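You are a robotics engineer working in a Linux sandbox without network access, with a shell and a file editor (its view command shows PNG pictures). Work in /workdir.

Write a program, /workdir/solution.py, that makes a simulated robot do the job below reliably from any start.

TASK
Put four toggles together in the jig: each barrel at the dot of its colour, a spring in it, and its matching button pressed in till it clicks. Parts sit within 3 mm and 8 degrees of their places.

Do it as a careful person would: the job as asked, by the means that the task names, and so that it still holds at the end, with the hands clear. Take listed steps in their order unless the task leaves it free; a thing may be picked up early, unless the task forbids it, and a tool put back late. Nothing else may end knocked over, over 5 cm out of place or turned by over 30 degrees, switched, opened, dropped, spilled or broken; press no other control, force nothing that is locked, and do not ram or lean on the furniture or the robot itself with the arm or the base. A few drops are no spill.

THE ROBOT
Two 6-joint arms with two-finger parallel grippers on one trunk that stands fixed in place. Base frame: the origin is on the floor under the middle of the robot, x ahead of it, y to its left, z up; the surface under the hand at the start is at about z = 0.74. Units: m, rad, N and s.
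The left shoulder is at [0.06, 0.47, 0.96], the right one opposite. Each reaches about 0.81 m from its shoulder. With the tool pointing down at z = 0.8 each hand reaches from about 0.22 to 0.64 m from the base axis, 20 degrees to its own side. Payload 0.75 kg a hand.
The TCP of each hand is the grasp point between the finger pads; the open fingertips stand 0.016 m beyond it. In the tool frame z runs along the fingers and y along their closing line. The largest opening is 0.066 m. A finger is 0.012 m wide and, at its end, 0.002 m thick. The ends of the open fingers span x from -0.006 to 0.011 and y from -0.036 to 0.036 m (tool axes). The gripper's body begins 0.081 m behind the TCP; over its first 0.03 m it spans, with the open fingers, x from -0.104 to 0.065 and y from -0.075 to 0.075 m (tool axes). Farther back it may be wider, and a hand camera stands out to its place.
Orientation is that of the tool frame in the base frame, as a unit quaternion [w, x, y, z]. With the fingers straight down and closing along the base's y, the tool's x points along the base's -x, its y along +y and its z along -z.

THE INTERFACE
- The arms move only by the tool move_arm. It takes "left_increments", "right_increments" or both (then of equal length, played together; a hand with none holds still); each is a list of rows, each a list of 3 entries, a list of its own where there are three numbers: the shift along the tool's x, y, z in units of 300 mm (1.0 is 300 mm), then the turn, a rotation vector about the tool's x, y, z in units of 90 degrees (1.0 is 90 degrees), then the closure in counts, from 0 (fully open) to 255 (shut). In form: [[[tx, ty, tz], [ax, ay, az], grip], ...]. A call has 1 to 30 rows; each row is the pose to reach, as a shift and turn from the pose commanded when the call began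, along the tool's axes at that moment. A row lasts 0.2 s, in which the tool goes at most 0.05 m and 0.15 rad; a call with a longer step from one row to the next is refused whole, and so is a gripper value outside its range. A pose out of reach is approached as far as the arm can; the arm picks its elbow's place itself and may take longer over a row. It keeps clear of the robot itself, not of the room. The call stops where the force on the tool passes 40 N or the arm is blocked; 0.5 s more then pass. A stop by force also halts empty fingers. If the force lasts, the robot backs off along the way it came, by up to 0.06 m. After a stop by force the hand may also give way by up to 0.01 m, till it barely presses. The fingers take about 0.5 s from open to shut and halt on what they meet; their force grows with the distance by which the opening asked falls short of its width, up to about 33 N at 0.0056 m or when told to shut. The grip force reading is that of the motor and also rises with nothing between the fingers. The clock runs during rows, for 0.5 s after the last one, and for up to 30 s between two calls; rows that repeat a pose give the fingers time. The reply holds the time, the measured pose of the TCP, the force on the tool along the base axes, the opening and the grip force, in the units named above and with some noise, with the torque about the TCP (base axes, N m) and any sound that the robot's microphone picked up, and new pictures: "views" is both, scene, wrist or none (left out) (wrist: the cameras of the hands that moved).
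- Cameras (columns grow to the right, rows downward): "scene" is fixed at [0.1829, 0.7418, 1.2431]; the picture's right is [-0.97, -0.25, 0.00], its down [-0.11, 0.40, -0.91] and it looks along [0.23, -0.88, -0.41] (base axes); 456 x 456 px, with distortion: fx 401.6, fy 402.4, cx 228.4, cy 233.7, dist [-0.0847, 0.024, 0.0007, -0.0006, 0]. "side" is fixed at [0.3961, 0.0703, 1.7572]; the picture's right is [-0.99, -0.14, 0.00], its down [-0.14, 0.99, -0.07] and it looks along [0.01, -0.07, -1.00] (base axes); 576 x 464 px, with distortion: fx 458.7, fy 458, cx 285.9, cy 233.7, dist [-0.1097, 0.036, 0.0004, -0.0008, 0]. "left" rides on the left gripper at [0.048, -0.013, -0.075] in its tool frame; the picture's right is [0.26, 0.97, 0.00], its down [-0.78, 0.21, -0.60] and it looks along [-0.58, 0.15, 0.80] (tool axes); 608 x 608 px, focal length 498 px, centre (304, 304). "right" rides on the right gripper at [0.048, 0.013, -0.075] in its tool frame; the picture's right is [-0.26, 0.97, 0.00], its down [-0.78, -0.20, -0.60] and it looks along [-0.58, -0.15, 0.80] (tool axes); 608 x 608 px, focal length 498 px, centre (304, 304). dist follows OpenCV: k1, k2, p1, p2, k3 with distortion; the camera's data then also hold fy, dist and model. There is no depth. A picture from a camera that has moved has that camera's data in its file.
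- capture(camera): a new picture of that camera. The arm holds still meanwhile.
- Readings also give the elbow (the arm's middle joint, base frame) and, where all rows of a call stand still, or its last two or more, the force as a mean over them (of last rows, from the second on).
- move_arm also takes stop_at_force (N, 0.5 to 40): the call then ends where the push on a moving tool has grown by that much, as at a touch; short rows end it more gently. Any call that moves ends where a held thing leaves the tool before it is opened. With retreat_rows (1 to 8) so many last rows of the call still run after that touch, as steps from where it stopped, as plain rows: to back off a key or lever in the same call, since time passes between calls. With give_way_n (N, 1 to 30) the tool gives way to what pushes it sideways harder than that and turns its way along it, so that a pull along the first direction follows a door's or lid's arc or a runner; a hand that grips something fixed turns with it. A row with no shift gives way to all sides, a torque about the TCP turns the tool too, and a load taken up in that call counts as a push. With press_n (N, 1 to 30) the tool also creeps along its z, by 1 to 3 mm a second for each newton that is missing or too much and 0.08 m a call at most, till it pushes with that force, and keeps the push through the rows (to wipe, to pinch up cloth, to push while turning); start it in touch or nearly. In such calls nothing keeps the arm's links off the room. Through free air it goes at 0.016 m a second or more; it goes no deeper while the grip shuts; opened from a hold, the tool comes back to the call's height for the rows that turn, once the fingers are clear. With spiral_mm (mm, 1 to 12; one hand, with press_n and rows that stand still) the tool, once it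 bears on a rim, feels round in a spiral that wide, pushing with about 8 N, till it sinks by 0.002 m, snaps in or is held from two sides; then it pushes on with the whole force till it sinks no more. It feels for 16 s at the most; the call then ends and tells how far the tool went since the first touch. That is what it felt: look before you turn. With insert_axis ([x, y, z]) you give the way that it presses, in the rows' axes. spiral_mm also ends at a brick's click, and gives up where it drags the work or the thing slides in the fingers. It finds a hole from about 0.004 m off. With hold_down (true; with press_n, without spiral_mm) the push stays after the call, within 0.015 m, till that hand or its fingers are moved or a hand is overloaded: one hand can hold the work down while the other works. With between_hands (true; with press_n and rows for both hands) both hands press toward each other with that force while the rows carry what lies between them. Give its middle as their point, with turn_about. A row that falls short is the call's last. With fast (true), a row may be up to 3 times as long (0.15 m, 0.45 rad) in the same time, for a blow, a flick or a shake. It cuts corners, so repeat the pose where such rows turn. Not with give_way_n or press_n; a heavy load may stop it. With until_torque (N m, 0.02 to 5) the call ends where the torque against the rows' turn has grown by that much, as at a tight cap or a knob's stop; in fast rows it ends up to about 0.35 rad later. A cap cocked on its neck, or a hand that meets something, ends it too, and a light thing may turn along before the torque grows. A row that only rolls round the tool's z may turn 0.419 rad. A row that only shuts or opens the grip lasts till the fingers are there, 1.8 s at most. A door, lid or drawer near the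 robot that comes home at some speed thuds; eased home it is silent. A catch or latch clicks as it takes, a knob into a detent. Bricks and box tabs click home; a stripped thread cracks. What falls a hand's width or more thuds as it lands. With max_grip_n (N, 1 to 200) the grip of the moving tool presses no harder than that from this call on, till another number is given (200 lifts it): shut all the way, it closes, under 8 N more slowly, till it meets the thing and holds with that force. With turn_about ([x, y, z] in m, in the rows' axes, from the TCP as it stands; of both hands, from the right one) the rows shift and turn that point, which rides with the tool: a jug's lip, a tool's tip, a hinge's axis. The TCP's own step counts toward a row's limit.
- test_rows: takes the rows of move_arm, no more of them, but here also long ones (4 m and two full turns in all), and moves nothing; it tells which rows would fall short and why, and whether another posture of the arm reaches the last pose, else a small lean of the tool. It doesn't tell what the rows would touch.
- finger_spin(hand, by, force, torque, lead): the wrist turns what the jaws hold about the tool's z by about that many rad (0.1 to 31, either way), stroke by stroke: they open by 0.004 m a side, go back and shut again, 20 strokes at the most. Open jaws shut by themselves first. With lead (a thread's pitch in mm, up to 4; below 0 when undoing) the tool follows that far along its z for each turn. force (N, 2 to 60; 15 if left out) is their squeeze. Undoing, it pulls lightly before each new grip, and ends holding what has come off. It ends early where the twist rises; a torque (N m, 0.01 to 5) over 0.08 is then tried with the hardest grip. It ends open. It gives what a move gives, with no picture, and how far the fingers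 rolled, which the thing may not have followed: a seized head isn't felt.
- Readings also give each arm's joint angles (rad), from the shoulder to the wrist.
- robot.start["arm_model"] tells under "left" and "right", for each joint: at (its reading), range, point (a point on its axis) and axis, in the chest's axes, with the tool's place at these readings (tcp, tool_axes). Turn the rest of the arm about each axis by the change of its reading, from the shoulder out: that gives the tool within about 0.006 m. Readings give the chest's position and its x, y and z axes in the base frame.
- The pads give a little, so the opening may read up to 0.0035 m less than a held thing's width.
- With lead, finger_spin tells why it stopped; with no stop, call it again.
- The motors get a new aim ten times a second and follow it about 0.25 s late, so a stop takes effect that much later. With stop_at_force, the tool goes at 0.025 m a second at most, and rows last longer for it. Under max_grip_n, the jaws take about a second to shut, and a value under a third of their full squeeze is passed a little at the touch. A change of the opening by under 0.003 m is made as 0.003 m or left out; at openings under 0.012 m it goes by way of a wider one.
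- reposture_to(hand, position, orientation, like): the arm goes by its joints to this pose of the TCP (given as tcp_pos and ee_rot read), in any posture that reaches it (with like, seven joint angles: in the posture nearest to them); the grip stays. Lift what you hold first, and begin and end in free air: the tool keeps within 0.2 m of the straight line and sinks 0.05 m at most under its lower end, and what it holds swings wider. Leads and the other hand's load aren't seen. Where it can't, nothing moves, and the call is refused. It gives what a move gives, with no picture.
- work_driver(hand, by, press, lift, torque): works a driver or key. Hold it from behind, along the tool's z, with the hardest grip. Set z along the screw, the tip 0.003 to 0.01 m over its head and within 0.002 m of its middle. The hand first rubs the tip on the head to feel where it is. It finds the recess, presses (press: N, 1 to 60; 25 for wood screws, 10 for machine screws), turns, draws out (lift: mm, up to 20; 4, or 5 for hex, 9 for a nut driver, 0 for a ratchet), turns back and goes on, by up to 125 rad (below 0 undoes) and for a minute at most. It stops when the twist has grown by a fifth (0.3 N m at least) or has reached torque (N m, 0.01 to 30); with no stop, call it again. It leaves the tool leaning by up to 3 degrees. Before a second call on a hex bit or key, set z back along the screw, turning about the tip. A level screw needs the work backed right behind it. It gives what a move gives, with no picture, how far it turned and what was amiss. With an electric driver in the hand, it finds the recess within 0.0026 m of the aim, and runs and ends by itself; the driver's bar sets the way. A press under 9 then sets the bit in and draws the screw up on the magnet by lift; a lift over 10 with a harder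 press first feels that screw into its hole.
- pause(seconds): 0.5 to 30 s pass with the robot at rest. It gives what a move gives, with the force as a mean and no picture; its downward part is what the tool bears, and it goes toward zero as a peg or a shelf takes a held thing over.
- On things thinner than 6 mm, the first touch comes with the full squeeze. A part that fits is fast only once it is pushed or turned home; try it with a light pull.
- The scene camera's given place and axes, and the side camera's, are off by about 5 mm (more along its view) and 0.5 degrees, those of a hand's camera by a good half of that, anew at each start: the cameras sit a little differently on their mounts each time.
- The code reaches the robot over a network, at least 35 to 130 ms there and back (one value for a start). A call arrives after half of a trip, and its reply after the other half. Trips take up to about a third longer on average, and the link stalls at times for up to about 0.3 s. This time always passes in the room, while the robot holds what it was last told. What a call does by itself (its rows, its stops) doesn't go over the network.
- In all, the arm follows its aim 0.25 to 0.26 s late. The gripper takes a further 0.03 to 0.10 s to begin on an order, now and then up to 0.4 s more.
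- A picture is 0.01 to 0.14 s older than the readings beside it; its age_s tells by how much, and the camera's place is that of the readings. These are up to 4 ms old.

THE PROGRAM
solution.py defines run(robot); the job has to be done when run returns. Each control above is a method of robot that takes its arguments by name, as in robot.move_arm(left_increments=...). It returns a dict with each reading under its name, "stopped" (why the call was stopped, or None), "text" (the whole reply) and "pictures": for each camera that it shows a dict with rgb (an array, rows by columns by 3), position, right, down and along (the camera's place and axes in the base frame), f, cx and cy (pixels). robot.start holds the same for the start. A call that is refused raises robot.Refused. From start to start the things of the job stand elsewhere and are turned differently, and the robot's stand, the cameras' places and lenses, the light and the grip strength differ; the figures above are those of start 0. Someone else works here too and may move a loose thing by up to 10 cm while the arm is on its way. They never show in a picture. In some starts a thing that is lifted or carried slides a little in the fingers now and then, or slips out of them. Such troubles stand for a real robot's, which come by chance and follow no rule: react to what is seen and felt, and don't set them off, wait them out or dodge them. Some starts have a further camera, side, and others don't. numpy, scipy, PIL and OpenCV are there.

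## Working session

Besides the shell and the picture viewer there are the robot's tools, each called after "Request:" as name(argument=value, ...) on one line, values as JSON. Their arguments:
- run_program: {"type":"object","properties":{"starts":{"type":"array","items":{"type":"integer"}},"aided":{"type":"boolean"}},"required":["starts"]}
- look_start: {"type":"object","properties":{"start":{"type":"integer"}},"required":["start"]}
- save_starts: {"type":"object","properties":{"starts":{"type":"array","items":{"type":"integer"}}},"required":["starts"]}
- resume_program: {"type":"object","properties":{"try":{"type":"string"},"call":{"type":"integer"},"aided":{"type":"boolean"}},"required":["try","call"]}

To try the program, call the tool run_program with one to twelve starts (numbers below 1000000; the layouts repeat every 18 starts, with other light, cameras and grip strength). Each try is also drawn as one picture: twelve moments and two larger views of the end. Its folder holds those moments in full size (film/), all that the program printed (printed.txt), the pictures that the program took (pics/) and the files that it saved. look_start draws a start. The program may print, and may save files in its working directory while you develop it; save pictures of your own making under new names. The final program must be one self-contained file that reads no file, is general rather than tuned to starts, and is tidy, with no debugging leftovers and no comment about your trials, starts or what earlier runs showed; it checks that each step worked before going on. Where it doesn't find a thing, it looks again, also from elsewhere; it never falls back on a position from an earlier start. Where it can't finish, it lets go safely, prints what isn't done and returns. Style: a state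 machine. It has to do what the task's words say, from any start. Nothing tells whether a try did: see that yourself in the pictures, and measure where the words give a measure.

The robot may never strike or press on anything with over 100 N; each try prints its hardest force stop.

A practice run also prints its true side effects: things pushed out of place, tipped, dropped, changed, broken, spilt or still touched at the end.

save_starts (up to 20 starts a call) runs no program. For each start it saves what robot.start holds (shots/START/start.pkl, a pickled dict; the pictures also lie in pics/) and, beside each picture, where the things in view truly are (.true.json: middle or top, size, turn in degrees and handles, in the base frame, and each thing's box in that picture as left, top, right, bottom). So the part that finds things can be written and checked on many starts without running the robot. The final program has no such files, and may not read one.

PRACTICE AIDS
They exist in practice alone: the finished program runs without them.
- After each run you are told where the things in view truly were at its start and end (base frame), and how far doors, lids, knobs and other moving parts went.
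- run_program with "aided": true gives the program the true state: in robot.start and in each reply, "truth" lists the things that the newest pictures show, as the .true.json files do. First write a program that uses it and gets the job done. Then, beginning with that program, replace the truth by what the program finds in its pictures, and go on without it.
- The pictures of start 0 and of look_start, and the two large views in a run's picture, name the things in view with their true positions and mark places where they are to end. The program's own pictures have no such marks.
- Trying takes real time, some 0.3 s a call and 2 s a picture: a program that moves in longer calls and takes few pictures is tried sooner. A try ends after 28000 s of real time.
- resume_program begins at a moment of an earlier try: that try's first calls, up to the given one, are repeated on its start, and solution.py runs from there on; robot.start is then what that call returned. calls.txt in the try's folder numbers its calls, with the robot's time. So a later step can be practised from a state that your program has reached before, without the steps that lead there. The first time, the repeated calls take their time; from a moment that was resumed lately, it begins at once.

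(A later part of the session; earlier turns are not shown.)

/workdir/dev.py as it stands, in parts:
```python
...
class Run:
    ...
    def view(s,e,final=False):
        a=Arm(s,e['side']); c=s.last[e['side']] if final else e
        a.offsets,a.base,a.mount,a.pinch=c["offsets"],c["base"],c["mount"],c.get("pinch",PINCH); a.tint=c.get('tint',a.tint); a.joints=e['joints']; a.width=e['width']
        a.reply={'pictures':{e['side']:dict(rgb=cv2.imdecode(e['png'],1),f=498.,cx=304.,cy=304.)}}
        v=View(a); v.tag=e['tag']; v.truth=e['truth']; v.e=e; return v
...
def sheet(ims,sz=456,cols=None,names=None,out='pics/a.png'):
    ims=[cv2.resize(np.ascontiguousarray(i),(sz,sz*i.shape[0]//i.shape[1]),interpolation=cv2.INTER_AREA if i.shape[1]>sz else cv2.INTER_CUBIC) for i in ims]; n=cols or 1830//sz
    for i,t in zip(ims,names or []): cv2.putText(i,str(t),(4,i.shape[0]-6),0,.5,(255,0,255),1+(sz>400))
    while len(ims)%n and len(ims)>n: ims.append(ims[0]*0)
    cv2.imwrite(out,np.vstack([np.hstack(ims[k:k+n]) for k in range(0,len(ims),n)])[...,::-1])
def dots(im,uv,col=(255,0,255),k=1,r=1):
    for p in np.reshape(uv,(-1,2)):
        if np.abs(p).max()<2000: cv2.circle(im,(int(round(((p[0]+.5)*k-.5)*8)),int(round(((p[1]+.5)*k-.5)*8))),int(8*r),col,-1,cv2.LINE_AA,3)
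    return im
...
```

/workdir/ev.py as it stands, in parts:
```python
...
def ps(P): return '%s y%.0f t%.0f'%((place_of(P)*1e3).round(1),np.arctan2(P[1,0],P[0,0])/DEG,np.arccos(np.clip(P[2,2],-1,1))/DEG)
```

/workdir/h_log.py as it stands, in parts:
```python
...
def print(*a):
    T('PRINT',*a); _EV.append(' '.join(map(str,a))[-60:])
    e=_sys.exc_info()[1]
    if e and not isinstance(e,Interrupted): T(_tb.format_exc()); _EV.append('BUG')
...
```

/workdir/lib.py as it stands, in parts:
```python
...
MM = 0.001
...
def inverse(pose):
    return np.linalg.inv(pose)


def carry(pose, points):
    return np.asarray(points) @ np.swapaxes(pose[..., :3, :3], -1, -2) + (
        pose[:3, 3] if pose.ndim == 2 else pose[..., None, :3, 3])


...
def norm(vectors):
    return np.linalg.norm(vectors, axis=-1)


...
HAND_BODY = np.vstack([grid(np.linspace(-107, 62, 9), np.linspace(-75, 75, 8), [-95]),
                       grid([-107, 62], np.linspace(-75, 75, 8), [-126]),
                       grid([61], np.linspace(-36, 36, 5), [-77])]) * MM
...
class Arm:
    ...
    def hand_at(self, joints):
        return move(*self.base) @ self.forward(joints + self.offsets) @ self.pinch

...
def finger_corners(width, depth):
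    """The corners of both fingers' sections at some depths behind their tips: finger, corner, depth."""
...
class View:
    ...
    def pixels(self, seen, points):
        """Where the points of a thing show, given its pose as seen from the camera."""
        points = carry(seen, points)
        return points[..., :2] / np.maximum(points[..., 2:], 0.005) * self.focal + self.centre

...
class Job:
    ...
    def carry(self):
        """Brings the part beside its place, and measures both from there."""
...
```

Request:
run_program(starts=[16,3,7,5,9,14], aided=true)

```text
start 16: the program ran to its end; ended at 1375 s after 521 calls; force stops 0; side effects: none; picture: runs/020_start16/film.png
truly, at the start (base frame, m): red toggle barrel middle [0.283, 0.127, 0.757], turned 9.0 degrees; toggle spring middle [0.323, 0.066, 0.753], turned -96.0 degrees; yellow toggle barrel middle [0.227, 0.161, 0.757], turned -27.0 degrees; toggle spring middle [0.319, 0.031, 0.753], turned -96.0 degrees; green toggle barrel middle [0.332, 0.171, 0.757], turned -69.0 degrees; toggle spring middle [0.315, -0.005, 0.753], turned -96.0 degrees; blue toggle barrel middle [0.337, 0.124, 0.757], turned -71.0 degrees; toggle spring middle [0.311, -0.041, 0.753], turned -96.0 degrees; red toggle button middle [0.238, -0.2, 0.759], turned -76.0 degrees; yellow toggle button middle [0.273, -0.142, 0.759], turned -76.0 degrees; green toggle button middle [0.226, -0.153, 0.759], turned -76.0 degrees; blue toggle button middle [0.285, -0.188, 0.759], turned -76.0 degrees; spring holder middle [0.317, 0.013, 0.744], turned -96.0 degrees; white cord reel middle [0.368, 0.37, 0.761], turned -90.0 degrees; button holder middle [0.256, -0.171, 0.745], turned -76.0 degrees; orange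 cord reel middle [0.429, 0.37, 0.761], turned -90.0 degrees
truly, at the end (base frame, m): red toggle barrel middle [0.437, 0.069, 0.765], turned 90.0 degrees; toggle spring middle [0.321, 0.059, 0.754], turned 174.0 degrees; yellow toggle barrel middle [0.438, 0.017, 0.765], turned 90.0 degrees; green toggle barrel middle [0.438, -0.036, 0.765], turned 90.0 degrees; toggle spring middle [0.438, 0.016, 0.759], turned -135.0 degrees; blue toggle barrel middle [0.437, -0.088, 0.765], turned -90.0 degrees; toggle spring middle [0.437, 0.068, 0.759], turned -127.0 degrees; red toggle button middle [0.238, -0.2, 0.759], turned -76.0 degrees; yellow toggle button middle [0.273, -0.142, 0.759], turned -76.0 degrees; green toggle button middle [0.226, -0.153, 0.759], turned -76.0 degrees; blue toggle button middle [0.285, -0.188, 0.759], turned -76.0 degrees; sample case middle [0.33, -0.51, 0.75], turned -90.0 degrees; white cord reel middle [0.368, 0.37, 0.761], turned -90.0 degrees; orange cord reel middle [0.429, 0.37, 0.761], turned -90.0 degrees; folded green shorts middle [0.446, 0.613, 0.763], turned -89.0 degrees; reel holder middle [0.46, 0.45, 0.762], turned 0.0 degrees
real 1248 cpu 357 MB 370 DROP sp0:grasp | The step 'grasp' ended early: left | sp0:recover | sp0:survey | DROP sp1:carry | The step 'carry' ended early: left | sp1:recover | sp1:survey | sp3:examine | sp3:survey | sp3:examine | sp3:survey | sp3:examine | sp3:survey | sp3:examine | sp3:survey | sp3:survey | sp3:examine | sp3:survey | sp3:survey | sp3:survey | e button of the green toggle, the button of the blue toggle.

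start 3: the program ran to its end; ended at 721 s after 328 calls; force stops 0; side effects: none; picture: runs/020_start3/film.png
truly, at the start (base frame, m): red toggle barrel middle [0.515, 0.113, 0.757], turned 89.0 degrees; toggle spring middle [0.244, 0.091, 0.753], turned -87.0 degrees; yellow toggle barrel middle [0.319, 0.242, 0.757], turned 79.0 degrees; toggle spring middle [0.246, 0.055, 0.753], turned -87.0 degrees; green toggle barrel middle [0.376, 0.217, 0.757], turned -100.0 degrees; toggle spring middle [0.247, 0.019, 0.753], turned -87.0 degrees; blue toggle barrel middle [0.254, 0.183, 0.757], turned -179.0 degrees; toggle spring middle [0.249, -0.017, 0.753], turned -87.0 degrees; red toggle button middle [0.302, -0.141, 0.759], turned -82.0 degrees; yellow toggle button middle [0.343, -0.087, 0.759], turned -82.0 degrees; green toggle button middle [0.295, -0.093, 0.759], turned -82.0 degrees; blue toggle button middle [0.349, -0.134, 0.759], turned -82.0 degrees; button holder middle [0.322, -0.114, 0.745], turned -82.0 degrees; oval cord lock middle [0.4, -0.232, 0.746], turned -160.0 degrees; orange cord reel middle [0.429, 0.42, 0.761], turned -90.0 degrees; half-round ring middle [0.33, -0.288, 0.745], turned -105.0 degrees
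truly, at the end (base frame, m): red toggle barrel middle [0.438, 0.119, 0.765], turned 90.0 degrees; toggle spring middle [0.439, -0.039, 0.759], turned -134.0 degrees; yellow toggle barrel middle [0.438, 0.066, 0.765], turned 90.0 degrees; green toggle barrel middle [0.438, 0.014, 0.765], turned -90.0 degrees; blue toggle barrel middle [0.438, -0.038, 0.765], turned -90.0 degrees; red toggle button middle [0.302, -0.141, 0.759], turned -82.0 degrees; yellow toggle button middle [0.343, -0.087, 0.759], turned -82.0 degrees; green toggle button middle [0.295, -0.093, 0.759], turned -82.0 degrees; blue toggle button middle [0.349, -0.134, 0.759], turned -82.0 degrees; sample case middle [0.33, -0.46, 0.75], turned -90.0 degrees; white cord reel middle [0.368, 0.42, 0.761], turned -90.0 degrees; orange cord reel middle [0.429, 0.42, 0.761], turned -90.0 degrees; reel holder middle [0.46, 0.5, 0.762], turned 0.0 degrees; sample case lid middle [0.502, -0.46, 0.764], turned -90.0 degrees; red cord reel middle [0.491, 0.42, 0.761], turned -90.0 degrees; folded green shorts middle [0.447, 0.663, 0.763], turned -89.0 degrees
real 511 cpu 96 MB 303 DROP sp0:insert | The step 'insert' ended early: left | sp0:recover | DROP sp2:carry | The step 'carry' ended early: left | sp2:recover | sp2:survey | sp3:examine | e button of the green toggle, the button of the blue toggle.

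start 7: the program ran to its end; ended at 1577 s after 568 calls; force stops 0; side effects: none; picture: runs/020_start7/film.png
truly, at the start (base frame, m): red toggle barrel middle [0.384, -0.049, 0.757], turned 94.0 degrees; toggle spring middle [0.4, -0.112, 0.753], turned -96.0 degrees; yellow toggle barrel middle [0.416, 0.031, 0.757], turned -56.0 degrees; toggle spring middle [0.397, -0.148, 0.753], turned -96.0 degrees; green toggle barrel middle [0.462, 0.01, 0.757], turned -100.0 degrees; toggle spring middle [0.393, -0.184, 0.753], turned -96.0 degrees; blue toggle barrel middle [0.319, -0.093, 0.757], turned 58.0 degrees; toggle spring middle [0.389, -0.219, 0.753], turned -96.0 degrees; red toggle button middle [0.369, -0.337, 0.759], turned -89.0 degrees; yellow toggle button middle [0.415, -0.288, 0.759], turned -89.0 degrees; green toggle button middle [0.368, -0.289, 0.759], turned -89.0 degrees; blue toggle button middle [0.417, -0.336, 0.759], turned -89.0 degrees; button holder middle [0.392, -0.313, 0.745], turned -89.0 degrees; strap buckle middle [0.36, -0.432, 0.746], turned -82.0 degrees; oval cord lock middle [0.5, -0.432, 0.746], turned -160.0 degrees; half-round ring middle [0.43, -0.488, 0.745], turned -105.0 degrees
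truly, at the end (base frame, m): red toggle barrel middle [0.538, -0.083, 0.765], turned 90.0 degrees; yellow toggle barrel middle [0.537, -0.134, 0.765], turned -90.0 degrees; green toggle barrel middle [0.538, -0.186, 0.765], turned -91.0 degrees; toggle spring middle [0.438, -0.16, 0.746], turned -108.0 degrees; blue toggle barrel middle [0.538, -0.238, 0.765], turned -89.0 degrees; red toggle button middle [0.369, -0.337, 0.759], turned -89.0 degrees; yellow toggle button middle [0.415, -0.288, 0.759], turned -89.0 degrees; green toggle button middle [0.368, -0.289, 0.759], turned -89.0 degrees; blue toggle button middle [0.417, -0.336, 0.759], turned -89.0 degrees; strap buckle middle [0.36, -0.432, 0.746], turned -82.0 degrees; half-round ring middle [0.43, -0.488, 0.745], turned -105.0 degrees; oval cord lock middle [0.5, -0.432, 0.746], turned -160.0 degrees; sample case middle [0.43, -0.66, 0.75], turned -90.0 degrees; button holder middle [0.392, -0.313, 0.745], turned -89.0 degrees; folded green shorts middle [0.546, 0.463, 0.763], turned -89.0 degrees; folded green shorts middle [0.533, 0.453, 0.747], turned -91.0 degrees
real 1510 cpu 536 MB 423 DROP sp1:carry | The step 'carry' ended early: left | sp1:recover | sp1:survey | sp1:examine | sp2:examine | DROP sp2:grasp | The step 'grasp' ended early: left | sp2:recover | sp2:survey | sp2:examine | sp3:examine | sp3:survey | sp3:examine | sp3:survey | sp3:examine | sp3:survey | sp3:examine | sp3:survey | sp3:examine | sp3:survey | sp3:examine | sp3:survey | sp3:examine | sp3:survey | sp3:examine | sp3:survey | e button of the green toggle, the button of the blue toggle.

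start 5: the program ran to its end; ended at 1398 s after 525 calls; force stops 0; side effects: none; picture: runs/020_start5/film.png
truly, at the start (base frame, m): red toggle barrel middle [0.547, 0.113, 0.757], turned -146.0 degrees; toggle spring middle [0.412, -0.022, 0.753], turned -106.0 degrees; yellow toggle barrel middle [0.382, 0.13, 0.757], turned -88.0 degrees; toggle spring middle [0.402, -0.056, 0.753], turned -106.0 degrees; green toggle barrel middle [0.504, 0.098, 0.757], turned -80.0 degrees; toggle spring middle [0.393, -0.091, 0.753], turned -106.0 degrees; blue toggle barrel middle [0.437, 0.106, 0.757], turned 63.0 degrees; toggle spring middle [0.383, -0.126, 0.753], turned -106.0 degrees; red toggle button middle [0.345, -0.262, 0.759], turned -69.0 degrees; yellow toggle button middle [0.373, -0.2, 0.759], turned -69.0 degrees; green toggle button middle [0.328, -0.217, 0.759], turned -69.0 degrees; blue toggle button middle [0.39, -0.245, 0.759], turned -69.0 degrees; spring holder middle [0.398, -0.074, 0.744], turned -106.0 degrees; button holder middle [0.359, -0.231, 0.745], turned -69.0 degrees; strap buckle middle [0.36, -0.332, 0.746], turned -82.0 degrees; oval cord lock middle [0.5, -0.332, 0.746], turned -160.0 degrees
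truly, at the end (base frame, m): red toggle barrel middle [0.538, 0.018, 0.765], turned -90.0 degrees; toggle spring middle [0.538, -0.034, 0.759], turned -123.0 degrees; yellow toggle barrel middle [0.538, -0.034, 0.765], turned -91.0 degrees; toggle spring middle [0.41, -0.057, 0.754], turned -106.0 degrees; green toggle barrel middle [0.537, -0.086, 0.765], turned 90.0 degrees; blue toggle barrel middle [0.538, -0.138, 0.765], turned 89.0 degrees; toggle spring middle [0.538, 0.017, 0.759], turned -130.0 degrees; red toggle button middle [0.345, -0.262, 0.759], turned -69.0 degrees; yellow toggle button middle [0.373, -0.2, 0.759], turned -69.0 degrees; green toggle button middle [0.328, -0.217, 0.759], turned -69.0 degrees; blue toggle button middle [0.39, -0.245, 0.759], turned -69.0 degrees; sample case middle [0.43, -0.56, 0.75], turned -90.0 degrees; half-round ring middle [0.43, -0.388, 0.745], turned -105.0 degrees; strap buckle middle [0.36, -0.332, 0.746], turned -82.0 degrees; white cord reel middle [0.468, 0.32, 0.761], turned -90.0 degrees; folded green shorts middle [0.546, 0.563, 0.763], turned -89.0 degrees
real 1239 cpu 345 MB 392 ba2:set_down | DROP sp2:grasp | The step 'grasp' ended early: left | sp2:recover | sp2:survey | sp2:examine | sp3:examine | sp3:survey | sp3:examine | sp3:survey | sp3:survey | sp3:examine | sp3:survey | sp3:survey | sp3:survey | sp3:survey | sp3:survey | e button of the green toggle, the button of the blue toggle.

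start 9: the program ran to its end; ended at 1544 s after 507 calls; force stops 0; side effects: none; picture: runs/020_start9/film.png
truly, at the start (base frame, m): red toggle barrel middle [0.472, 0.015, 0.757], turned -126.0 degrees; toggle spring middle [0.376, -0.109, 0.753], turned -96.0 degrees; yellow toggle barrel middle [0.358, 0.049, 0.757], turned 44.0 degrees; toggle spring middle [0.373, -0.145, 0.753], turned -96.0 degrees; green toggle barrel middle [0.467, -0.082, 0.757], turned -80.0 degrees; toggle spring middle [0.369, -0.181, 0.753], turned -96.0 degrees; blue toggle barrel middle [0.401, -0.014, 0.757], turned 139.0 degrees; toggle spring middle [0.365, -0.217, 0.753], turned -96.0 degrees; red toggle button middle [0.369, -0.342, 0.759], turned -108.0 degrees; yellow toggle button middle [0.43, -0.312, 0.759], turned -108.0 degrees; green toggle button middle [0.384, -0.297, 0.759], turned -108.0 degrees; blue toggle button middle [0.415, -0.357, 0.759], turned -108.0 degrees; button holder middle [0.399, -0.327, 0.745], turned -108.0 degrees; strap buckle middle [0.36, -0.432, 0.746], turned -82.0 degrees; oval cord lock middle [0.5, -0.432, 0.746], turned -160.0 degrees; half-round ring middle [0.43, -0.488, 0.745], turned -105.0 degrees
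truly, at the end (base frame, m): red toggle barrel middle [0.537, -0.082, 0.765], turned -91.0 degrees; toggle spring middle [0.51, -0.151, 0.765], turned -46.0 degrees; yellow toggle barrel middle [0.538, -0.134, 0.765], turned 88.0 degrees; toggle spring middle [0.377, -0.144, 0.753], turned -98.0 degrees; green toggle barrel middle [0.537, -0.187, 0.765], turned -90.0 degrees; toggle spring middle [0.537, -0.083, 0.759], turned -74.0 degrees; blue toggle barrel middle [0.538, -0.238, 0.765], turned 90.0 degrees; toggle spring middle [0.538, -0.133, 0.759], turned 132.0 degrees; red toggle button middle [0.369, -0.342, 0.759], turned -108.0 degrees; yellow toggle button middle [0.43, -0.312, 0.759], turned -108.0 degrees; green toggle button middle [0.384, -0.297, 0.759], turned -108.0 degrees; blue toggle button middle [0.415, -0.357, 0.759], turned -108.0 degrees; spring holder middle [0.374, -0.161, 0.744], turned -94.0 degrees; button holder middle [0.399, -0.327, 0.745], turned -108.0 degrees; strap buckle middle [0.36, -0.432, 0.746], turned -82.0 degrees; half-round ring middle [0.43, -0.488, 0.745], turned -105.0 degrees
real 1456 cpu 509 MB 400 sp1:survey | sp1:examine | DROP sp1:insert | The step 'insert' ended early: left | sp1:recover | sp1:survey | sp1:examine | sp1:survey | sp1:examine | sp1:survey | sp1:examine | sp1:survey | sp1:examine | sp1:survey | sp1:examine | sp1:survey | sp1:examine | sp2:examine | sp2:survey | sp2:examine | sp2:survey | sp2:examine | sp2:survey | sp2:examine | sp2:survey | sp2:survey | LIMIT

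start 14: the program ran to its end; ended at 1617 s after 578 calls; force stops 0; side effects: none; picture: runs/020_start14/film.png
truly, at the start (base frame, m): red toggle barrel middle [0.477, 0.202, 0.757], turned -103.0 degrees; toggle spring middle [0.279, 0.097, 0.753], turned -102.0 degrees; yellow toggle barrel middle [0.22, 0.209, 0.757], turned 90.0 degrees; toggle spring middle [0.272, 0.062, 0.753], turned -102.0 degrees; green toggle barrel middle [0.316, 0.175, 0.757], turned -82.0 degrees; blue toggle barrel middle [0.275, 0.215, 0.757], turned 8.0 degrees; red toggle button middle [0.289, -0.124, 0.759], turned -113.0 degrees; yellow toggle button middle [0.352, -0.099, 0.759], turned -113.0 degrees; green toggle button middle [0.308, -0.08, 0.759], turned -113.0 degrees; blue toggle button middle [0.334, -0.143, 0.759], turned -113.0 degrees; button holder middle [0.321, -0.111, 0.745], turned -113.0 degrees; oval cord lock middle [0.4, -0.232, 0.746], turned -160.0 degrees; strap buckle middle [0.26, -0.232, 0.746], turned -82.0 degrees; spring holder middle [0.268, 0.044, 0.744], turned -102.0 degrees; half-round ring middle [0.33, -0.288, 0.745], turned -105.0 degrees; orange cord reel middle [0.429, 0.42, 0.761], turned -90.0 degrees
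truly, at the end (base frame, m): red toggle barrel middle [0.437, 0.118, 0.765], turned -90.0 degrees; toggle spring middle [0.438, 0.118, 0.759], turned -86.0 degrees; yellow toggle barrel middle [0.438, 0.065, 0.765], turned -91.0 degrees; toggle spring middle [0.438, 0.065, 0.759], turned -104.0 degrees; green toggle barrel middle [0.438, 0.014, 0.765], turned -89.0 degrees; blue toggle barrel middle [0.439, -0.039, 0.765], turned -90.0 degrees; toggle spring middle [0.309, 0.012, 0.746], turned -15.0 degrees; red toggle button middle [0.289, -0.124, 0.759], turned -113.0 degrees; yellow toggle button middle [0.352, -0.099, 0.759], turned -113.0 degrees; green toggle button middle [0.308, -0.08, 0.759], turned -113.0 degrees; blue toggle button middle [0.334, -0.143, 0.759], turned -113.0 degrees; sample case middle [0.33, -0.46, 0.75], turned -90.0 degrees; white cord reel middle [0.368, 0.42, 0.761], turned -90.0 degrees; orange cord reel middle [0.429, 0.42, 0.761], turned -90.0 degrees; reel holder middle [0.46, 0.5, 0.762], turned 0.0 degrees; red cord reel middle [0.491, 0.42, 0.761], turned -90.0 degrees
real 1464 cpu 453 MB 407 DROP sp0:carry | The step 'carry' ended early: left | sp0:recover | sp0:survey | DROP sp1:carry | The step 'carry' ended early: left | sp1:recover | sp1:survey | sp1:examine | sp2:examine | sp2:survey | sp2:examine | sp3:examine | sp3:survey | sp3:examine | sp3:survey | sp3:examine | sp3:survey | sp3:survey | sp3:examine | sp3:survey | sp3:survey | sp3:examine | sp3:survey | sp3:survey | e button of the green toggle, the button of the blue toggle.
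```

```bash
cd /workdir && for s in 16 7 5 9 14; do echo "#### $s"; sed -n '/^== spring/,$p' runs/020_start$s/trace.txt | grep 'DROP\|take_stock\|identify\|^==\|NO$\|locate spring.*s0.[0-6]' | sed 's/[a-z]bu \[[^;]*;\? \?//g' | cut -c1-135 | uniq -c | cut -c6- | head -24; done
```

```text
#### 16
 1 == spring slot 0 left cost 0.1 yaw -60>-90 tilt 10>10 w11 
 1 DROP sp0:grasp [325.   65.7 773. ] y-60 t0
 1     take_stock ssp [311 -38] 0.82; ssp [315  -2] 0.82; ssp [318  33] 0.80?; ssp [321  61] 0.62?
 1 == spring slot 0 left cost 0.1 yaw -60>-90 tilt 15>15 w11 
 1 == spring slot 1 left cost 0.1 yaw -60>-90 tilt 15>15 w11 
 1 DROP sp1:carry [315.8  -3.5 774.8] y-60 t0
 1     take_stock ssp [315  -2] 0.86; ssp [318  33] 0.82; ssp [320  60] 0.65?
 1 == spring slot 1 left cost 0.1 yaw -60>-90 tilt 15>15 w11 
 1 == spring slot 2 right cost 0.1 yaw 60>91 tilt 15>15 w11 
 1     identify n3 spring [321.9  60.7 755.5] y170 t90 k0 s0.73 | err[0.9 1.7 1.5] dy0 tt89
 1 == spring slot 3 left cost 2.6 yaw 80>-90 tilt -40>50 w11 
 1     locate spring [324.5  60.8 755.4] y-98 t90 k0 s0.65 | err[3.5 1.8 1.4] dy0 tt89
 1     can_reach NO
 1     take_stock ssp [461   5] 0.52 L?
 1     identify n3 spring [456.   -3.7 756.5] y0 t0 k10 s0.01 | err[ 18.  -19.7  -2.5] dy0 tt0
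 1     take_stock ssp [322  59] 0.50 L?
 1     identify n3 spring [321.8  60.5 755.4] y172 t90 k0 s0.69 | err[0.8 1.5 1.4] dy0 tt89
 1     take_stock ssp [ 198 -231] 0.60 L?
 1     identify n2 spring [ 144.3 -230.5  748.5] y0 t0 k0 s0.63 | err[-176.7 -289.5   -5.5] dy0 tt89
 1     take_stock 
 1     take_stock ssp [632  62] 0.51 L?
 1     identify n3 spring [640.7  48.3 770.4] y-97 t66 k0 s0.22 | err[203.7 -19.7  11.4] dy0 tt0
 3     take_stock 
#### 7
 1 == spring slot 0 right cost 0.4 yaw 105>89 tilt 20>20 w11 
 1 == spring slot 1 right cost 0.3 yaw 90>89 tilt 10>10 w11 
 1 DROP sp1:carry [ 443.1 -166.9  814.7] y90 t0
 1     take_stock ssp [ 395 -114] 0.78?; ssp [ 391 -150] 0.77?; ssp [ 434 -161] 0.65 L?
 1     identify n3 spring [ 395.9 -115.2  753.5] y-0 t0 k2 s0.89 | err[ 0.  -0.6  0.5] dy0 tt0
 1 == spring slot 1 right cost 0.2 yaw 45>89 tilt 10>10 w11 
 1     identify n3 spring [ 392.  -151.2  753.5] y-0 t0 k2 s0.90 | err[-0.5 -0.5  0.5] dy0 tt0
 1 == spring slot 2 right cost 0.2 yaw 75>88 tilt 10>10 w11 
 1 DROP sp2:grasp [ 391.6 -150.1  767.6] y75 t0
 1     take_stock ssp [ 390 -150] 0.78?; ssp [ 432 -162] 0.64 L?
 1     identify n3 spring [ 390.4 -151.3  753.5] y-0 t0 k2 s0.86 | err[-0.  -0.6  0.5] dy0 tt0
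 1 == spring slot 2 right cost 0.2 yaw 75>88 tilt 10>10 w11 
 1     identify n3 spring [ 432.9 -163.6  745.8] y69 t90 k0 s0.84 | err[-0.4 -0.4 -0.2] dy0 tt90
 3     can_reach NO
 1     take_stock ssp [ 433 -164] 0.64 L?
 1     identify n3 spring [ 433.2 -163.6  745.5] y70 t90 k0 s0.84 | err[-0.1 -0.4 -0.5] dy0 tt90
 3     can_reach NO
 1     take_stock ssp [ 433 -163] 0.65 L?
 1     identify n3 spring [ 433.2 -163.5  745.8] y70 t90 k0 s0.85 | err[-0.1 -0.4 -0.2] dy0 tt90
 3     can_reach NO
 1     take_stock ssp [ 433 -164] 0.64 L?
 1     identify n3 spring [ 433.1 -163.6  745.7] y70 t90 k0 s0.81 | err[-0.2 -0.4 -0.3] dy0 tt90
 3     can_reach NO
 1     take_stock ssp [ 434 -162] 0.63 L?
#### 5
 1 == spring slot 0 left cost 0.7 yaw -60>-75 tilt 30>30 w11 
 1 == spring slot 1 right cost 0.6 yaw 90>74 tilt 25>25 w11 
 1 == spring slot 2 right cost 0.3 yaw 75>90 tilt 20>20 w11 
 1 DROP sp2:grasp [406.9 -51.9 765. ] y75 t0
 1     take_stock ssp [395 -87] 0.79?; ssp [411 -48] 0.50 L?
 1     identify n3 spring [395.8 -87.5 753.6] y0 t0 k2 s0.82 | err[ 0.5 -0.1  0.6] dy0 tt0
 1 == spring slot 2 right cost 0.3 yaw 90>90 tilt 20>20 w11 
 1     identify n3 spring [412.3 -55.8 755.1] y75 t90 k0 s0.77 | err[-0.1 -0.4  1.1] dy0 tt88
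 1 == spring slot 3 right cost 2.7 yaw 165>89 tilt -40>50 w11 
 1     take_stock ssp [412 -48] 0.52 L?
 1     identify n3 spring [412.2 -56.  755. ] y74 t90 k0 s0.79 | err[-0.2 -0.6  1. ] dy0 tt88
 1 == spring slot 3 right cost 2.7 yaw 164>89 tilt -40>50 w11 
 1     take_stock 
 1     take_stock ssp [ 303 -281] 0.60 L?
 1     identify n3 spring [ 323.3 -273.5  745.3] y20 t90 k0 s0.19 | err[ -89.1 -218.1   -8.7] dy0 tt88
 5     take_stock 
#### 9
 1 == spring slot 0 right cost 0.4 yaw 105>89 tilt 20>20 w11 
 1 == spring slot 1 right cost 0.3 yaw 105>89 tilt 15>15 w11 
 1     locate spring [ 362.1 -219.4  753.5] y105 t0 k2 s0.52 | err[ 3.3 -0.4 -0.5] dy0 tt56
 1     take_stock ssp [ 371 -111] 0.78?; ssp [ 369 -148] 0.76?; ssp [ 356 -235] 0.48 L?
 1     identify n3 spring [ 372.9 -109.6  755. ] y-145 t2 k0 s0.73 | err[0.1 0.4 2. ] dy0 tt0
 1 == spring slot 1 right cost 0.2 yaw 50>89 tilt 12>10 w11 
 1 DROP sp1:insert [ 510.4 -148.4  836.5] y89 t26
 1     take_stock ssp [ 370 -146] 0.73?
 1     identify n3 spring [ 371.  -145.8  754.7] y-148 t1 k0 s0.70 | err[0.3 0.2 1.7] dy0 tt0
 1     take_stock ssp [ 370 -147] 0.71?; ssp [ 360 -214] 0.55 L?; ssp [ 514 -170] 0.47 L?
 1     identify n3 spring [ 370.9 -145.7  753.7] y0 t0 k2 s0.70 | err[0.1 0.3 0.7] dy0 tt0
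 1     take_stock ssp [ 372 -146] 0.51?; ssp [ 358 -237] 0.48 L?; ssp [ 360 -214] 0.47 L?
 1     identify n3 spring [ 371.  -145.7  753.7] y-0 t0 k2 s0.70 | err[0.2 0.3 0.7] dy0 tt0
 1     take_stock ssp [ 356 -234] 0.46 L?; ssp [ 359 -214] 0.41 L?
 1     identify n3 spring [ 358.7 -218.9  755. ] y-77 t54 k0 s0.72 | err[-0.   0.1  1. ] dy0 tt57
 2     can_reach NO
 1 == spring slot 1 right cost 2.1 yaw -149>89 tilt -23>25 w11 
 1     locate spring [ 358.9 -217.4  755. ] y-115 t55 k0 s0.67 | err[-0.8  0.6  1. ] dy0 tt58
 5     can_reach NO
 1     take_stock ssp [ 529 -182] 0.51 L?; ssp [ 368 -210] 0.49 L?; ssp [ 515 -136] 0.48 L?
 1     identify n3 spring [ 508.5 -152.4  763.4] y125 t90 k0 s0.53 | err[ 0.7 -0.3 -1.6] dy0 tt90
 1     take_stock ssp [ 364 -215] 0.50 L?; ssp [ 511 -170] 0.47 L?; ssp [ 372 -147] 0.45?
 1     identify n3 spring [ 365.9 -217.1  754.1] y-95 t69 k0 s0.84 | err[ 0.1 -0.1  1.1] dy0 tt70
 1 == spring slot 1 right cost 1.5 yaw -174>89 tilt -21>45 w11 
#### 14
 1 == spring slot 0 left cost 0.2 yaw -105>-90 tilt 15>15 w11 
 1 DROP sp0:carry [308.   31.8 809.8] y-101 t0
 1     take_stock ssp [273  99] 0.86; ssp [258  29] 0.85; ssp [266  64] 0.82; ssp [302  13] 0.60 L?
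 1 == spring slot 0 left cost 0.3 yaw -105>-90 tilt 10>10 w11 
 1 == spring slot 1 left cost 0.2 yaw -90>-90 tilt 10>10 w11 
 1 DROP sp1:carry [260.5  26.3 797.6] y-90 t0
 1     take_stock ssp [265  65] 0.70?; ssp [304  13] 0.59 L?; ssp [272  30] 0.57 L?
 1     identify n3 spring [265.8  65.8 755.7] y174 t21 k0 s0.80 | err[-0.2  0.4  0.7] dy0 tt21
 1 == spring slot 1 right cost 0.4 yaw 84>90 tilt 9>30 w11 
 1     identify n3 spring [304.   13.5 745.8] y-12 t90 k0 s0.72 | err[-0.1  0.  -0.2] dy0 tt90
 1     take_stock ssp [273  36] 0.57?; ssp [454  -2] 0.49 L?
 1     identify n3 spring [272.7  37.4 755.1] y12 t90 k0 s0.75 | err[-0.4  0.9  0.1] dy0 tt90
 1 == spring slot 2 right cost 3.3 yaw 102>-90 tilt 40>-50 w11 
 1     identify n3 spring [438.3 -33.2 781.2] y22 t67 k0 s0.57 | err[  6.2 -50.   22.2] dy0 tt180
 1     take_stock ssp [300  14] 0.49 L?
 1     identify n3 spring [303.5  13.2 745.6] y166 t90 k0 s0.67 | err[-0.6 -0.3 -0.4] dy0 tt90
 1     take_stock ssp [ 246 -238] 0.49 L?
 1     identify n3 spring [ 248.1 -225.5  730.7] y-75 t85 k0 s0.20 | err[ -56.  -239.   -15.3] dy0 tt90
 1     take_stock 
 1     take_stock ssp [ 162 -530] 0.59 L?
 1     can_reach NO
 1     take_stock 
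10     can_reach NO
 1     take_stock ssp [429 158] 0.47 L?
```

```bash
cd /workdir && sed -n '/^== blue barrel/,/^sp1:survey/p' runs/020_start9/trace.txt | cut -c1-150; echo; grep -A12 -m1 '== spring slot 3' runs/020_start5/trace.txt | cut -c1-150;  echo; grep -A28 -m1 '== spring slot 2' runs/020_start14/trace.txt | cut -c1-150; cat > t62.py <<'EOF'
from dev import *
r=Run('020_start9'); last=None
for e in r.log:
    T=[(t['name'][7:13],t['centre'],t['tilt']) for t in e['truth'] or [] if t['name']=='spring holder' or t['name']=='toggle spring' and t['centre'][1]<-.2]
    if T and T!=last: print(e['tag'],e['call'],T); last=T
    if e['tag']=='sp1:survey': break
EOF
python3 t62.py | tail -12
```

```text
== blue barrel slot 3 right cost 0.0 yaw 46>-0 tilt 15>15 w26 
ba3:reach call 126 real 160
    locate blue barrel [399.2 -13.8 757.1] y-41 t0 k0 s0.93 | err[0.3 1.2 0.1] dy-0 tt0
ba3:grasp call 127 real 162
    settle [-0.5  2.   0.5]
    locate blue barrel [398.7 -14.1 757.5] y-41 t0 k0 s0.90 | err[-0.1  0.9  0.5] dy-0 tt0
    settle [-0.5 -0.2 -0.7]
    locate blue barrel [398.5 -14.2 757.9] y-41 t0 k0 s0.91 | err[-0.4  0.8  0.9] dy-0 tt0
ba3:carry call 137 real 170
    in_fingers d [-0.8 -0.2 -0.5 -0.2  0.7  0.3] s1 w24.9 | err[ 1.4 -0.1 -0.8] dy-0 tt0
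ba3:insert call 138 real 173
    settle [0.6 0.3 0.1]
    in_fingers d [ 0.2  0.  -0.2 -0.2 -0.7  0. ] s1 w24.9 | err[ 0.7  0.4 -0.5] dy0 tt1
    lower F0 miss [-1.1 -0.6 -0.5] force [-3.6 -2.1  2.2]
    lower F0 miss [-0.9 -0.5 -0.7] force [-3.7 -1.8  1.8]
    lower F0 miss [-0.8 -0.6 -1.1] force [-3.3 -1.5  1.7]
    lower F2 miss [-0.5 -0.3 -0.4] force [-0.9 -1.3  5.6]
ba3:verify call 153 real 187
    locate blue barrel [ 535.6 -239.   764.7] y90 t0 k10 s0.87 | err[-0.1  0.1 -0.3] dy0 tt0
    rim_share 1.00
== spring slot 0 right cost 0.4 yaw 105>89 tilt 20>20 w11 
sp0:reach call 157 real 191
    locate spring [ 366.4 -180.5  753.5] y105 t0 k2 s0.89 | err[-0.3  1.5  0.5] dy0 tt0
sp0:grasp call 158 real 194
    settle [0.8 0.1 0.5]
    locate spring [ 366.1 -180.8  753.7] y105 t0 k2 s0.94 | err[-0.7  1.2  0.7] dy0 tt0
sp0:carry call 163 real 200
    in_fingers d [ 1.1  0.  -0.5  0.  -6.   0. ] s1 w9.8 | err[ 0.5  1.1 -0.6] dy0 tt6
    locate red barrel [535.2 -83.6 764.7] y90 t0 k10 s0.89 | err[ 0.4 -0.5 -0.3] dy1 tt0
sp0:insert call 164 real 203
    settle [-0.1  0.   0.3]
    in_fingers d [ 0.  0.  0.  0. -0.  0.] s1 w9.8 | err[ 0.   0.5 -0.6] dy0 tt2
    lower F0 miss [-0.4  0.1 -0.5] force [-1.2  0.   1. ]
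    lower F0 miss [-0.5 -0.2 -0.5] force [-1.  -0.5  1.1]
    lower F0 miss [-0.   0.2  0.4] force [0.8 0.2 1.4]
sp0:verify call 175 real 215
    locate red barrel [535.  -83.4 764.8] y89 t0 k10 s0.88 | err[ 0.1 -0.3 -0.2] dy-0 tt0
    rim_share 1.00
    locate red barrel [535.4 -83.2 764.6] y89 t0 k10 s0.90 | err[ 0.6 -0.1 -0.4] dy-0 tt0
    steel_share 0.649 n33
== spring slot 1 right cost 0.3 yaw 105>89 tilt 15>15 w11 
sp1:reach call 181 real 221
    locate spring [ 362.1 -219.4  753.5] y105 t0 k2 s0.52 | err[ 3.3 -0.4 -0.5] dy0 tt56
sp1:survey call 182 real 224

== spring slot 3 right cost 2.7 yaw 165>89 tilt -40>50 w11 
sp3:reach call 345 real 553
    locate spring [410.8 -56.7 755. ] y-19 t90 k0 s0.71 | err[-1.6 -1.3  1. ] dy0 tt88
sp3:survey call 346 real 557
    take_stock rbu [ 347 -260] 0.90; ybu [ 375 -198] 0.89; gbu [ 330 -215] 0.87; bbu [ 392 -243] 0.81; ssp [412 -48] 0.52 L?
sp3:examine call 364 real 603
    identify n3 spring [412.2 -56.  755. ] y74 t90 k0 s0.79 | err[-0.2 -0.6  1. ] dy0 tt88
== spring slot 3 right cost 2.7 yaw 164>89 tilt -40>50 w11 
sp3:reach call 374 real 680
    locate spring [411.2 -55.1 755. ] y-14 t90 k0 s0.70 | err[-1.2  0.3  1. ] dy0 tt88
sp3:survey call 375 real 683
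    take_stock rbu [ 347 -259] 0.91; ybu [ 375 -198] 0.90; bbu [ 392 -243] 0.89; gbu [ 331 -215] 0.89
sp3:verify call 393 real 736

== spring slot 2 right cost 3.3 yaw 102>-90 tilt 40>-50 w11 
sp2:reach call 346 real 745
    locate spring [272.9  37.  755.1] y108 t90 k0 s0.84 | err[-0.1  0.6  0.1] dy0 tt90
sp2:grasp call 348 real 750
    settle [-0.4 -0.6 -1.1]
    locate spring [272.8  37.3 755.1] y104 t90 k0 s0.79 | err[-0.3  0.9  0.1] dy0 tt90
sp2:carry call 354 real 758
    in_fingers d [ 3.2  0.  -5.8  0.  24.   0. ] s1 w9.6 | err[ 1.4 -1.7  3.9] dy0 tt178
    locate green barrel [434.7  14.3 765. ] y89 t0 k10 s0.45 | err[ 1.6 -1.5  0. ] dy-1 tt0
sp2:insert call 356 real 766
    settle [2.3 0.9 1.2]
    in_fingers d [-0.5  0.   3.1  0.  -6.   0. ] s1 w9.6 | err[1.2 1.  1.4] dy0 tt156
    settle [-0.5  0.3  0.7]
    in_fingers d [ -2.   0.   0.   0. -18.   0.] s1 w9.6 | err[ 1.4 -1.9  0.8] dy0 tt162
    settle [-0.1  0.3  0. ]
    in_fingers d [0. 0. 0. 0. 0. 0.] s1 w9.6 | err[ 2.1 -1.5  0.6] dy0 tt179
    lower F0 miss [-0.3  0.6  2.2] force [-2.2 -1.9  1.7]
    lower F0 miss [-0.4  0.4  0.5] force [-2.1 -2.1  1.6]
    lower F0 miss [-0.1  0.5  1.4] force [-2.6 -2.2  3.3]
sp2:verify call 383 real 801
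    locate green barrel [433.4  16.1 765.2] y91 t0 k10 s0.90 | err[0.3 0.3 0.2] dy-0 tt0
    rim_share 1.00
    locate green barrel [433.   16.3 765.2] y91 t0 k10 s0.89 | err[-0.1  0.5  0.2] dy-0 tt0
    steel_share 0.637 n33
sp3:examine call 387 real 807
    identify n3 spring [438.3 -33.2 781.2] y22 t67 k0 s0.57 | err[  6.2 -50.   22.2] dy0 tt180
sp3:survey call 393 real 870
    take_stock rbu [ 284 -122] 0.91; ybu [347 -97] 0.90; gbu [303 -78] 0.87; bbu [ 328 -141] 0.85; ssp [300  14] 0.49 L?
sp3:examine call 410 real 933
calibrate 2 [('spring', [0.365, -0.217, 0.753], 0)]
calibrate 13 [('spring', [0.365, -0.217, 0.753], 0), ('holder', [0.371, -0.163, 0.744], 0)]
calibrate 15 [('spring', [0.365, -0.217, 0.753], 0)]
calibrate 19 [('spring', [0.365, -0.217, 0.753], 0), ('holder', [0.371, -0.163, 0.744], 0)]
calibrate 25 [('spring', [0.365, -0.217, 0.753], 0)]
calibrate 31 [('spring', [0.365, -0.217, 0.753], 0), ('holder', [0.371, -0.163, 0.744], 0)]
sp0:grasp 162 [('spring', [0.36, -0.218, 0.754], 52), ('holder', [0.37, -0.163, 0.744], 0)]
sp0:grasp 163 [('spring', [0.361, -0.218, 0.754], 56), ('holder', [0.371, -0.162, 0.744], 0)]
```

```bash
cd /workdir && cat > t62.py <<'EOF'
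from ev import *
r=Run('020_start9'); ims=[];names=[]
for e in r.log:
    if 120<=e['call']<=163:
        a=Arm(r,e['side']); a.offsets,a.base,a.pinch=e['offsets'],e['base'],e['pinch']; h=a.hand_at(e['joints']); sp=np.array([.3635,-.216,.762])
        P=carry(h,np.vstack([finger_corners(e['width'],np.arange(0,80,4)*MM).reshape(-1,3),HAND_BODY]))
        print(e['tag'],e['call'],e['side'],ps(h),'w%.0f'%(e['width']*1e3),'gap %.0f'%(norm(P-sp).min()*1e3),np.array(e['force']))
        if e['png'] is not None and e['call']>135:
            v=r.view(e); ims.append(dots(v.rgb.copy(),v.pixels(inverse(v.camera),sp),r=3)); names.append(e['tag'])
sheet(ims,440,4,names)
EOF
python3 t62.py | tail -24
```

```text
ba3:grasp 137 right [397.7 -16.8 782.7] y-131 t166 w25 gap 135 [-0.2  0.7 -3.6]
ba3:carry 138 right [ 520.3 -260.1  815.4] y180 t165 w25 gap 137 [0.4 1.6 2.1]
ba3:insert 139 right [ 534.5 -238.1  789.1] y-180 t165 w25 gap 125 [-1.1 -0.6  2. ]
ba3:insert 140 right [ 534.9 -239.4  783.3] y-180 t164 w25 gap 121 [-1.7 -2.   0.3]
ba3:insert 141 right [ 536.7 -236.9  786.9] y-180 t165 w25 gap 125 [0.3 0.  2. ]
ba3:insert 142 right [ 534.9 -237.8  786.1] y-180 t165 w25 gap 124 [0.7 1.5 1.8]
ba3:insert 143 right [ 535.2 -239.4  785.7] y-179 t165 w25 gap 123 [-0.2  0.2  2.2]
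ba3:insert 144 right [ 535.4 -240.6  783.6] y-180 t164 w25 gap 122 [-0.3 -0.6  1. ]
ba3:insert 145 right [ 535.8 -238.5  784.7] y-180 t165 w25 gap 123 [0.9 0.3 1.6]
ba3:insert 146 right [ 535.7 -238.7  784.5] y-180 t165 w25 gap 123 [ 0.9 -0.7  2.3]
ba3:insert 147 right [ 534.4 -239.5  779. ] y-179 t165 w25 gap 119 [-3.6 -2.1  2.2]
ba3:insert 148 right [ 534.5 -239.4  775.8] y-179 t165 w25 gap 117 [-3.7 -1.8  1.8]
ba3:insert 149 right [ 534.7 -239.5  772.4] y-180 t165 w25 gap 116 [-3.3 -1.5  1.7]
ba3:insert 150 right [ 535.  -239.2  771.1] y-180 t165 w25 gap 115 [-0.9 -1.3  5.6]
ba3:insert 151 right [ 534.9 -239.4  771.3] y-180 t165 w25 gap 115 [ 2.9  2.  -1.9]
ba3:insert 152 right [ 535.2 -239.3  771.6] y-179 t165 w36 gap 115 [ 3.5  1.4 -3.2]
ba3:insert 153 right [ 535.5 -238.2  788.2] y-180 t165 w36 gap 126 [ 1.3  0.5 -2.6]
ba3:verify 155 right [ 511.2 -229.1  820.5] y161 t160 w66 gap 126 [0.3 0.1 2.2]
sp0:reach 158 right [ 371.5 -209.1  804.7] y-74 t160 w25 gap 40 [ 3.3  2.4 -1.8]
sp0:grasp 159 right [ 367.9 -180.5  764.8] y-75 t160 w25 gap 25 [ 0.6 -0.3  1.6]
sp0:grasp 160 right [ 367.3 -180.4  758.5] y-75 t160 w25 gap 22 [0.8 1.2 2.4]
sp0:grasp 161 right [ 367.2 -180.5  758.3] y-75 t160 w25 gap 21 [-0.5  1.1  1.7]
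sp0:grasp 162 right [ 366.5 -180.6  758.2] y-75 t160 w10 gap 22 [-2.3 -0.9  3.9]
sp0:grasp 163 right [ 369.1 -180.8  780.7] y-75 t160 w10 gap 33 [ 0.1  0.9 -2.2]
```

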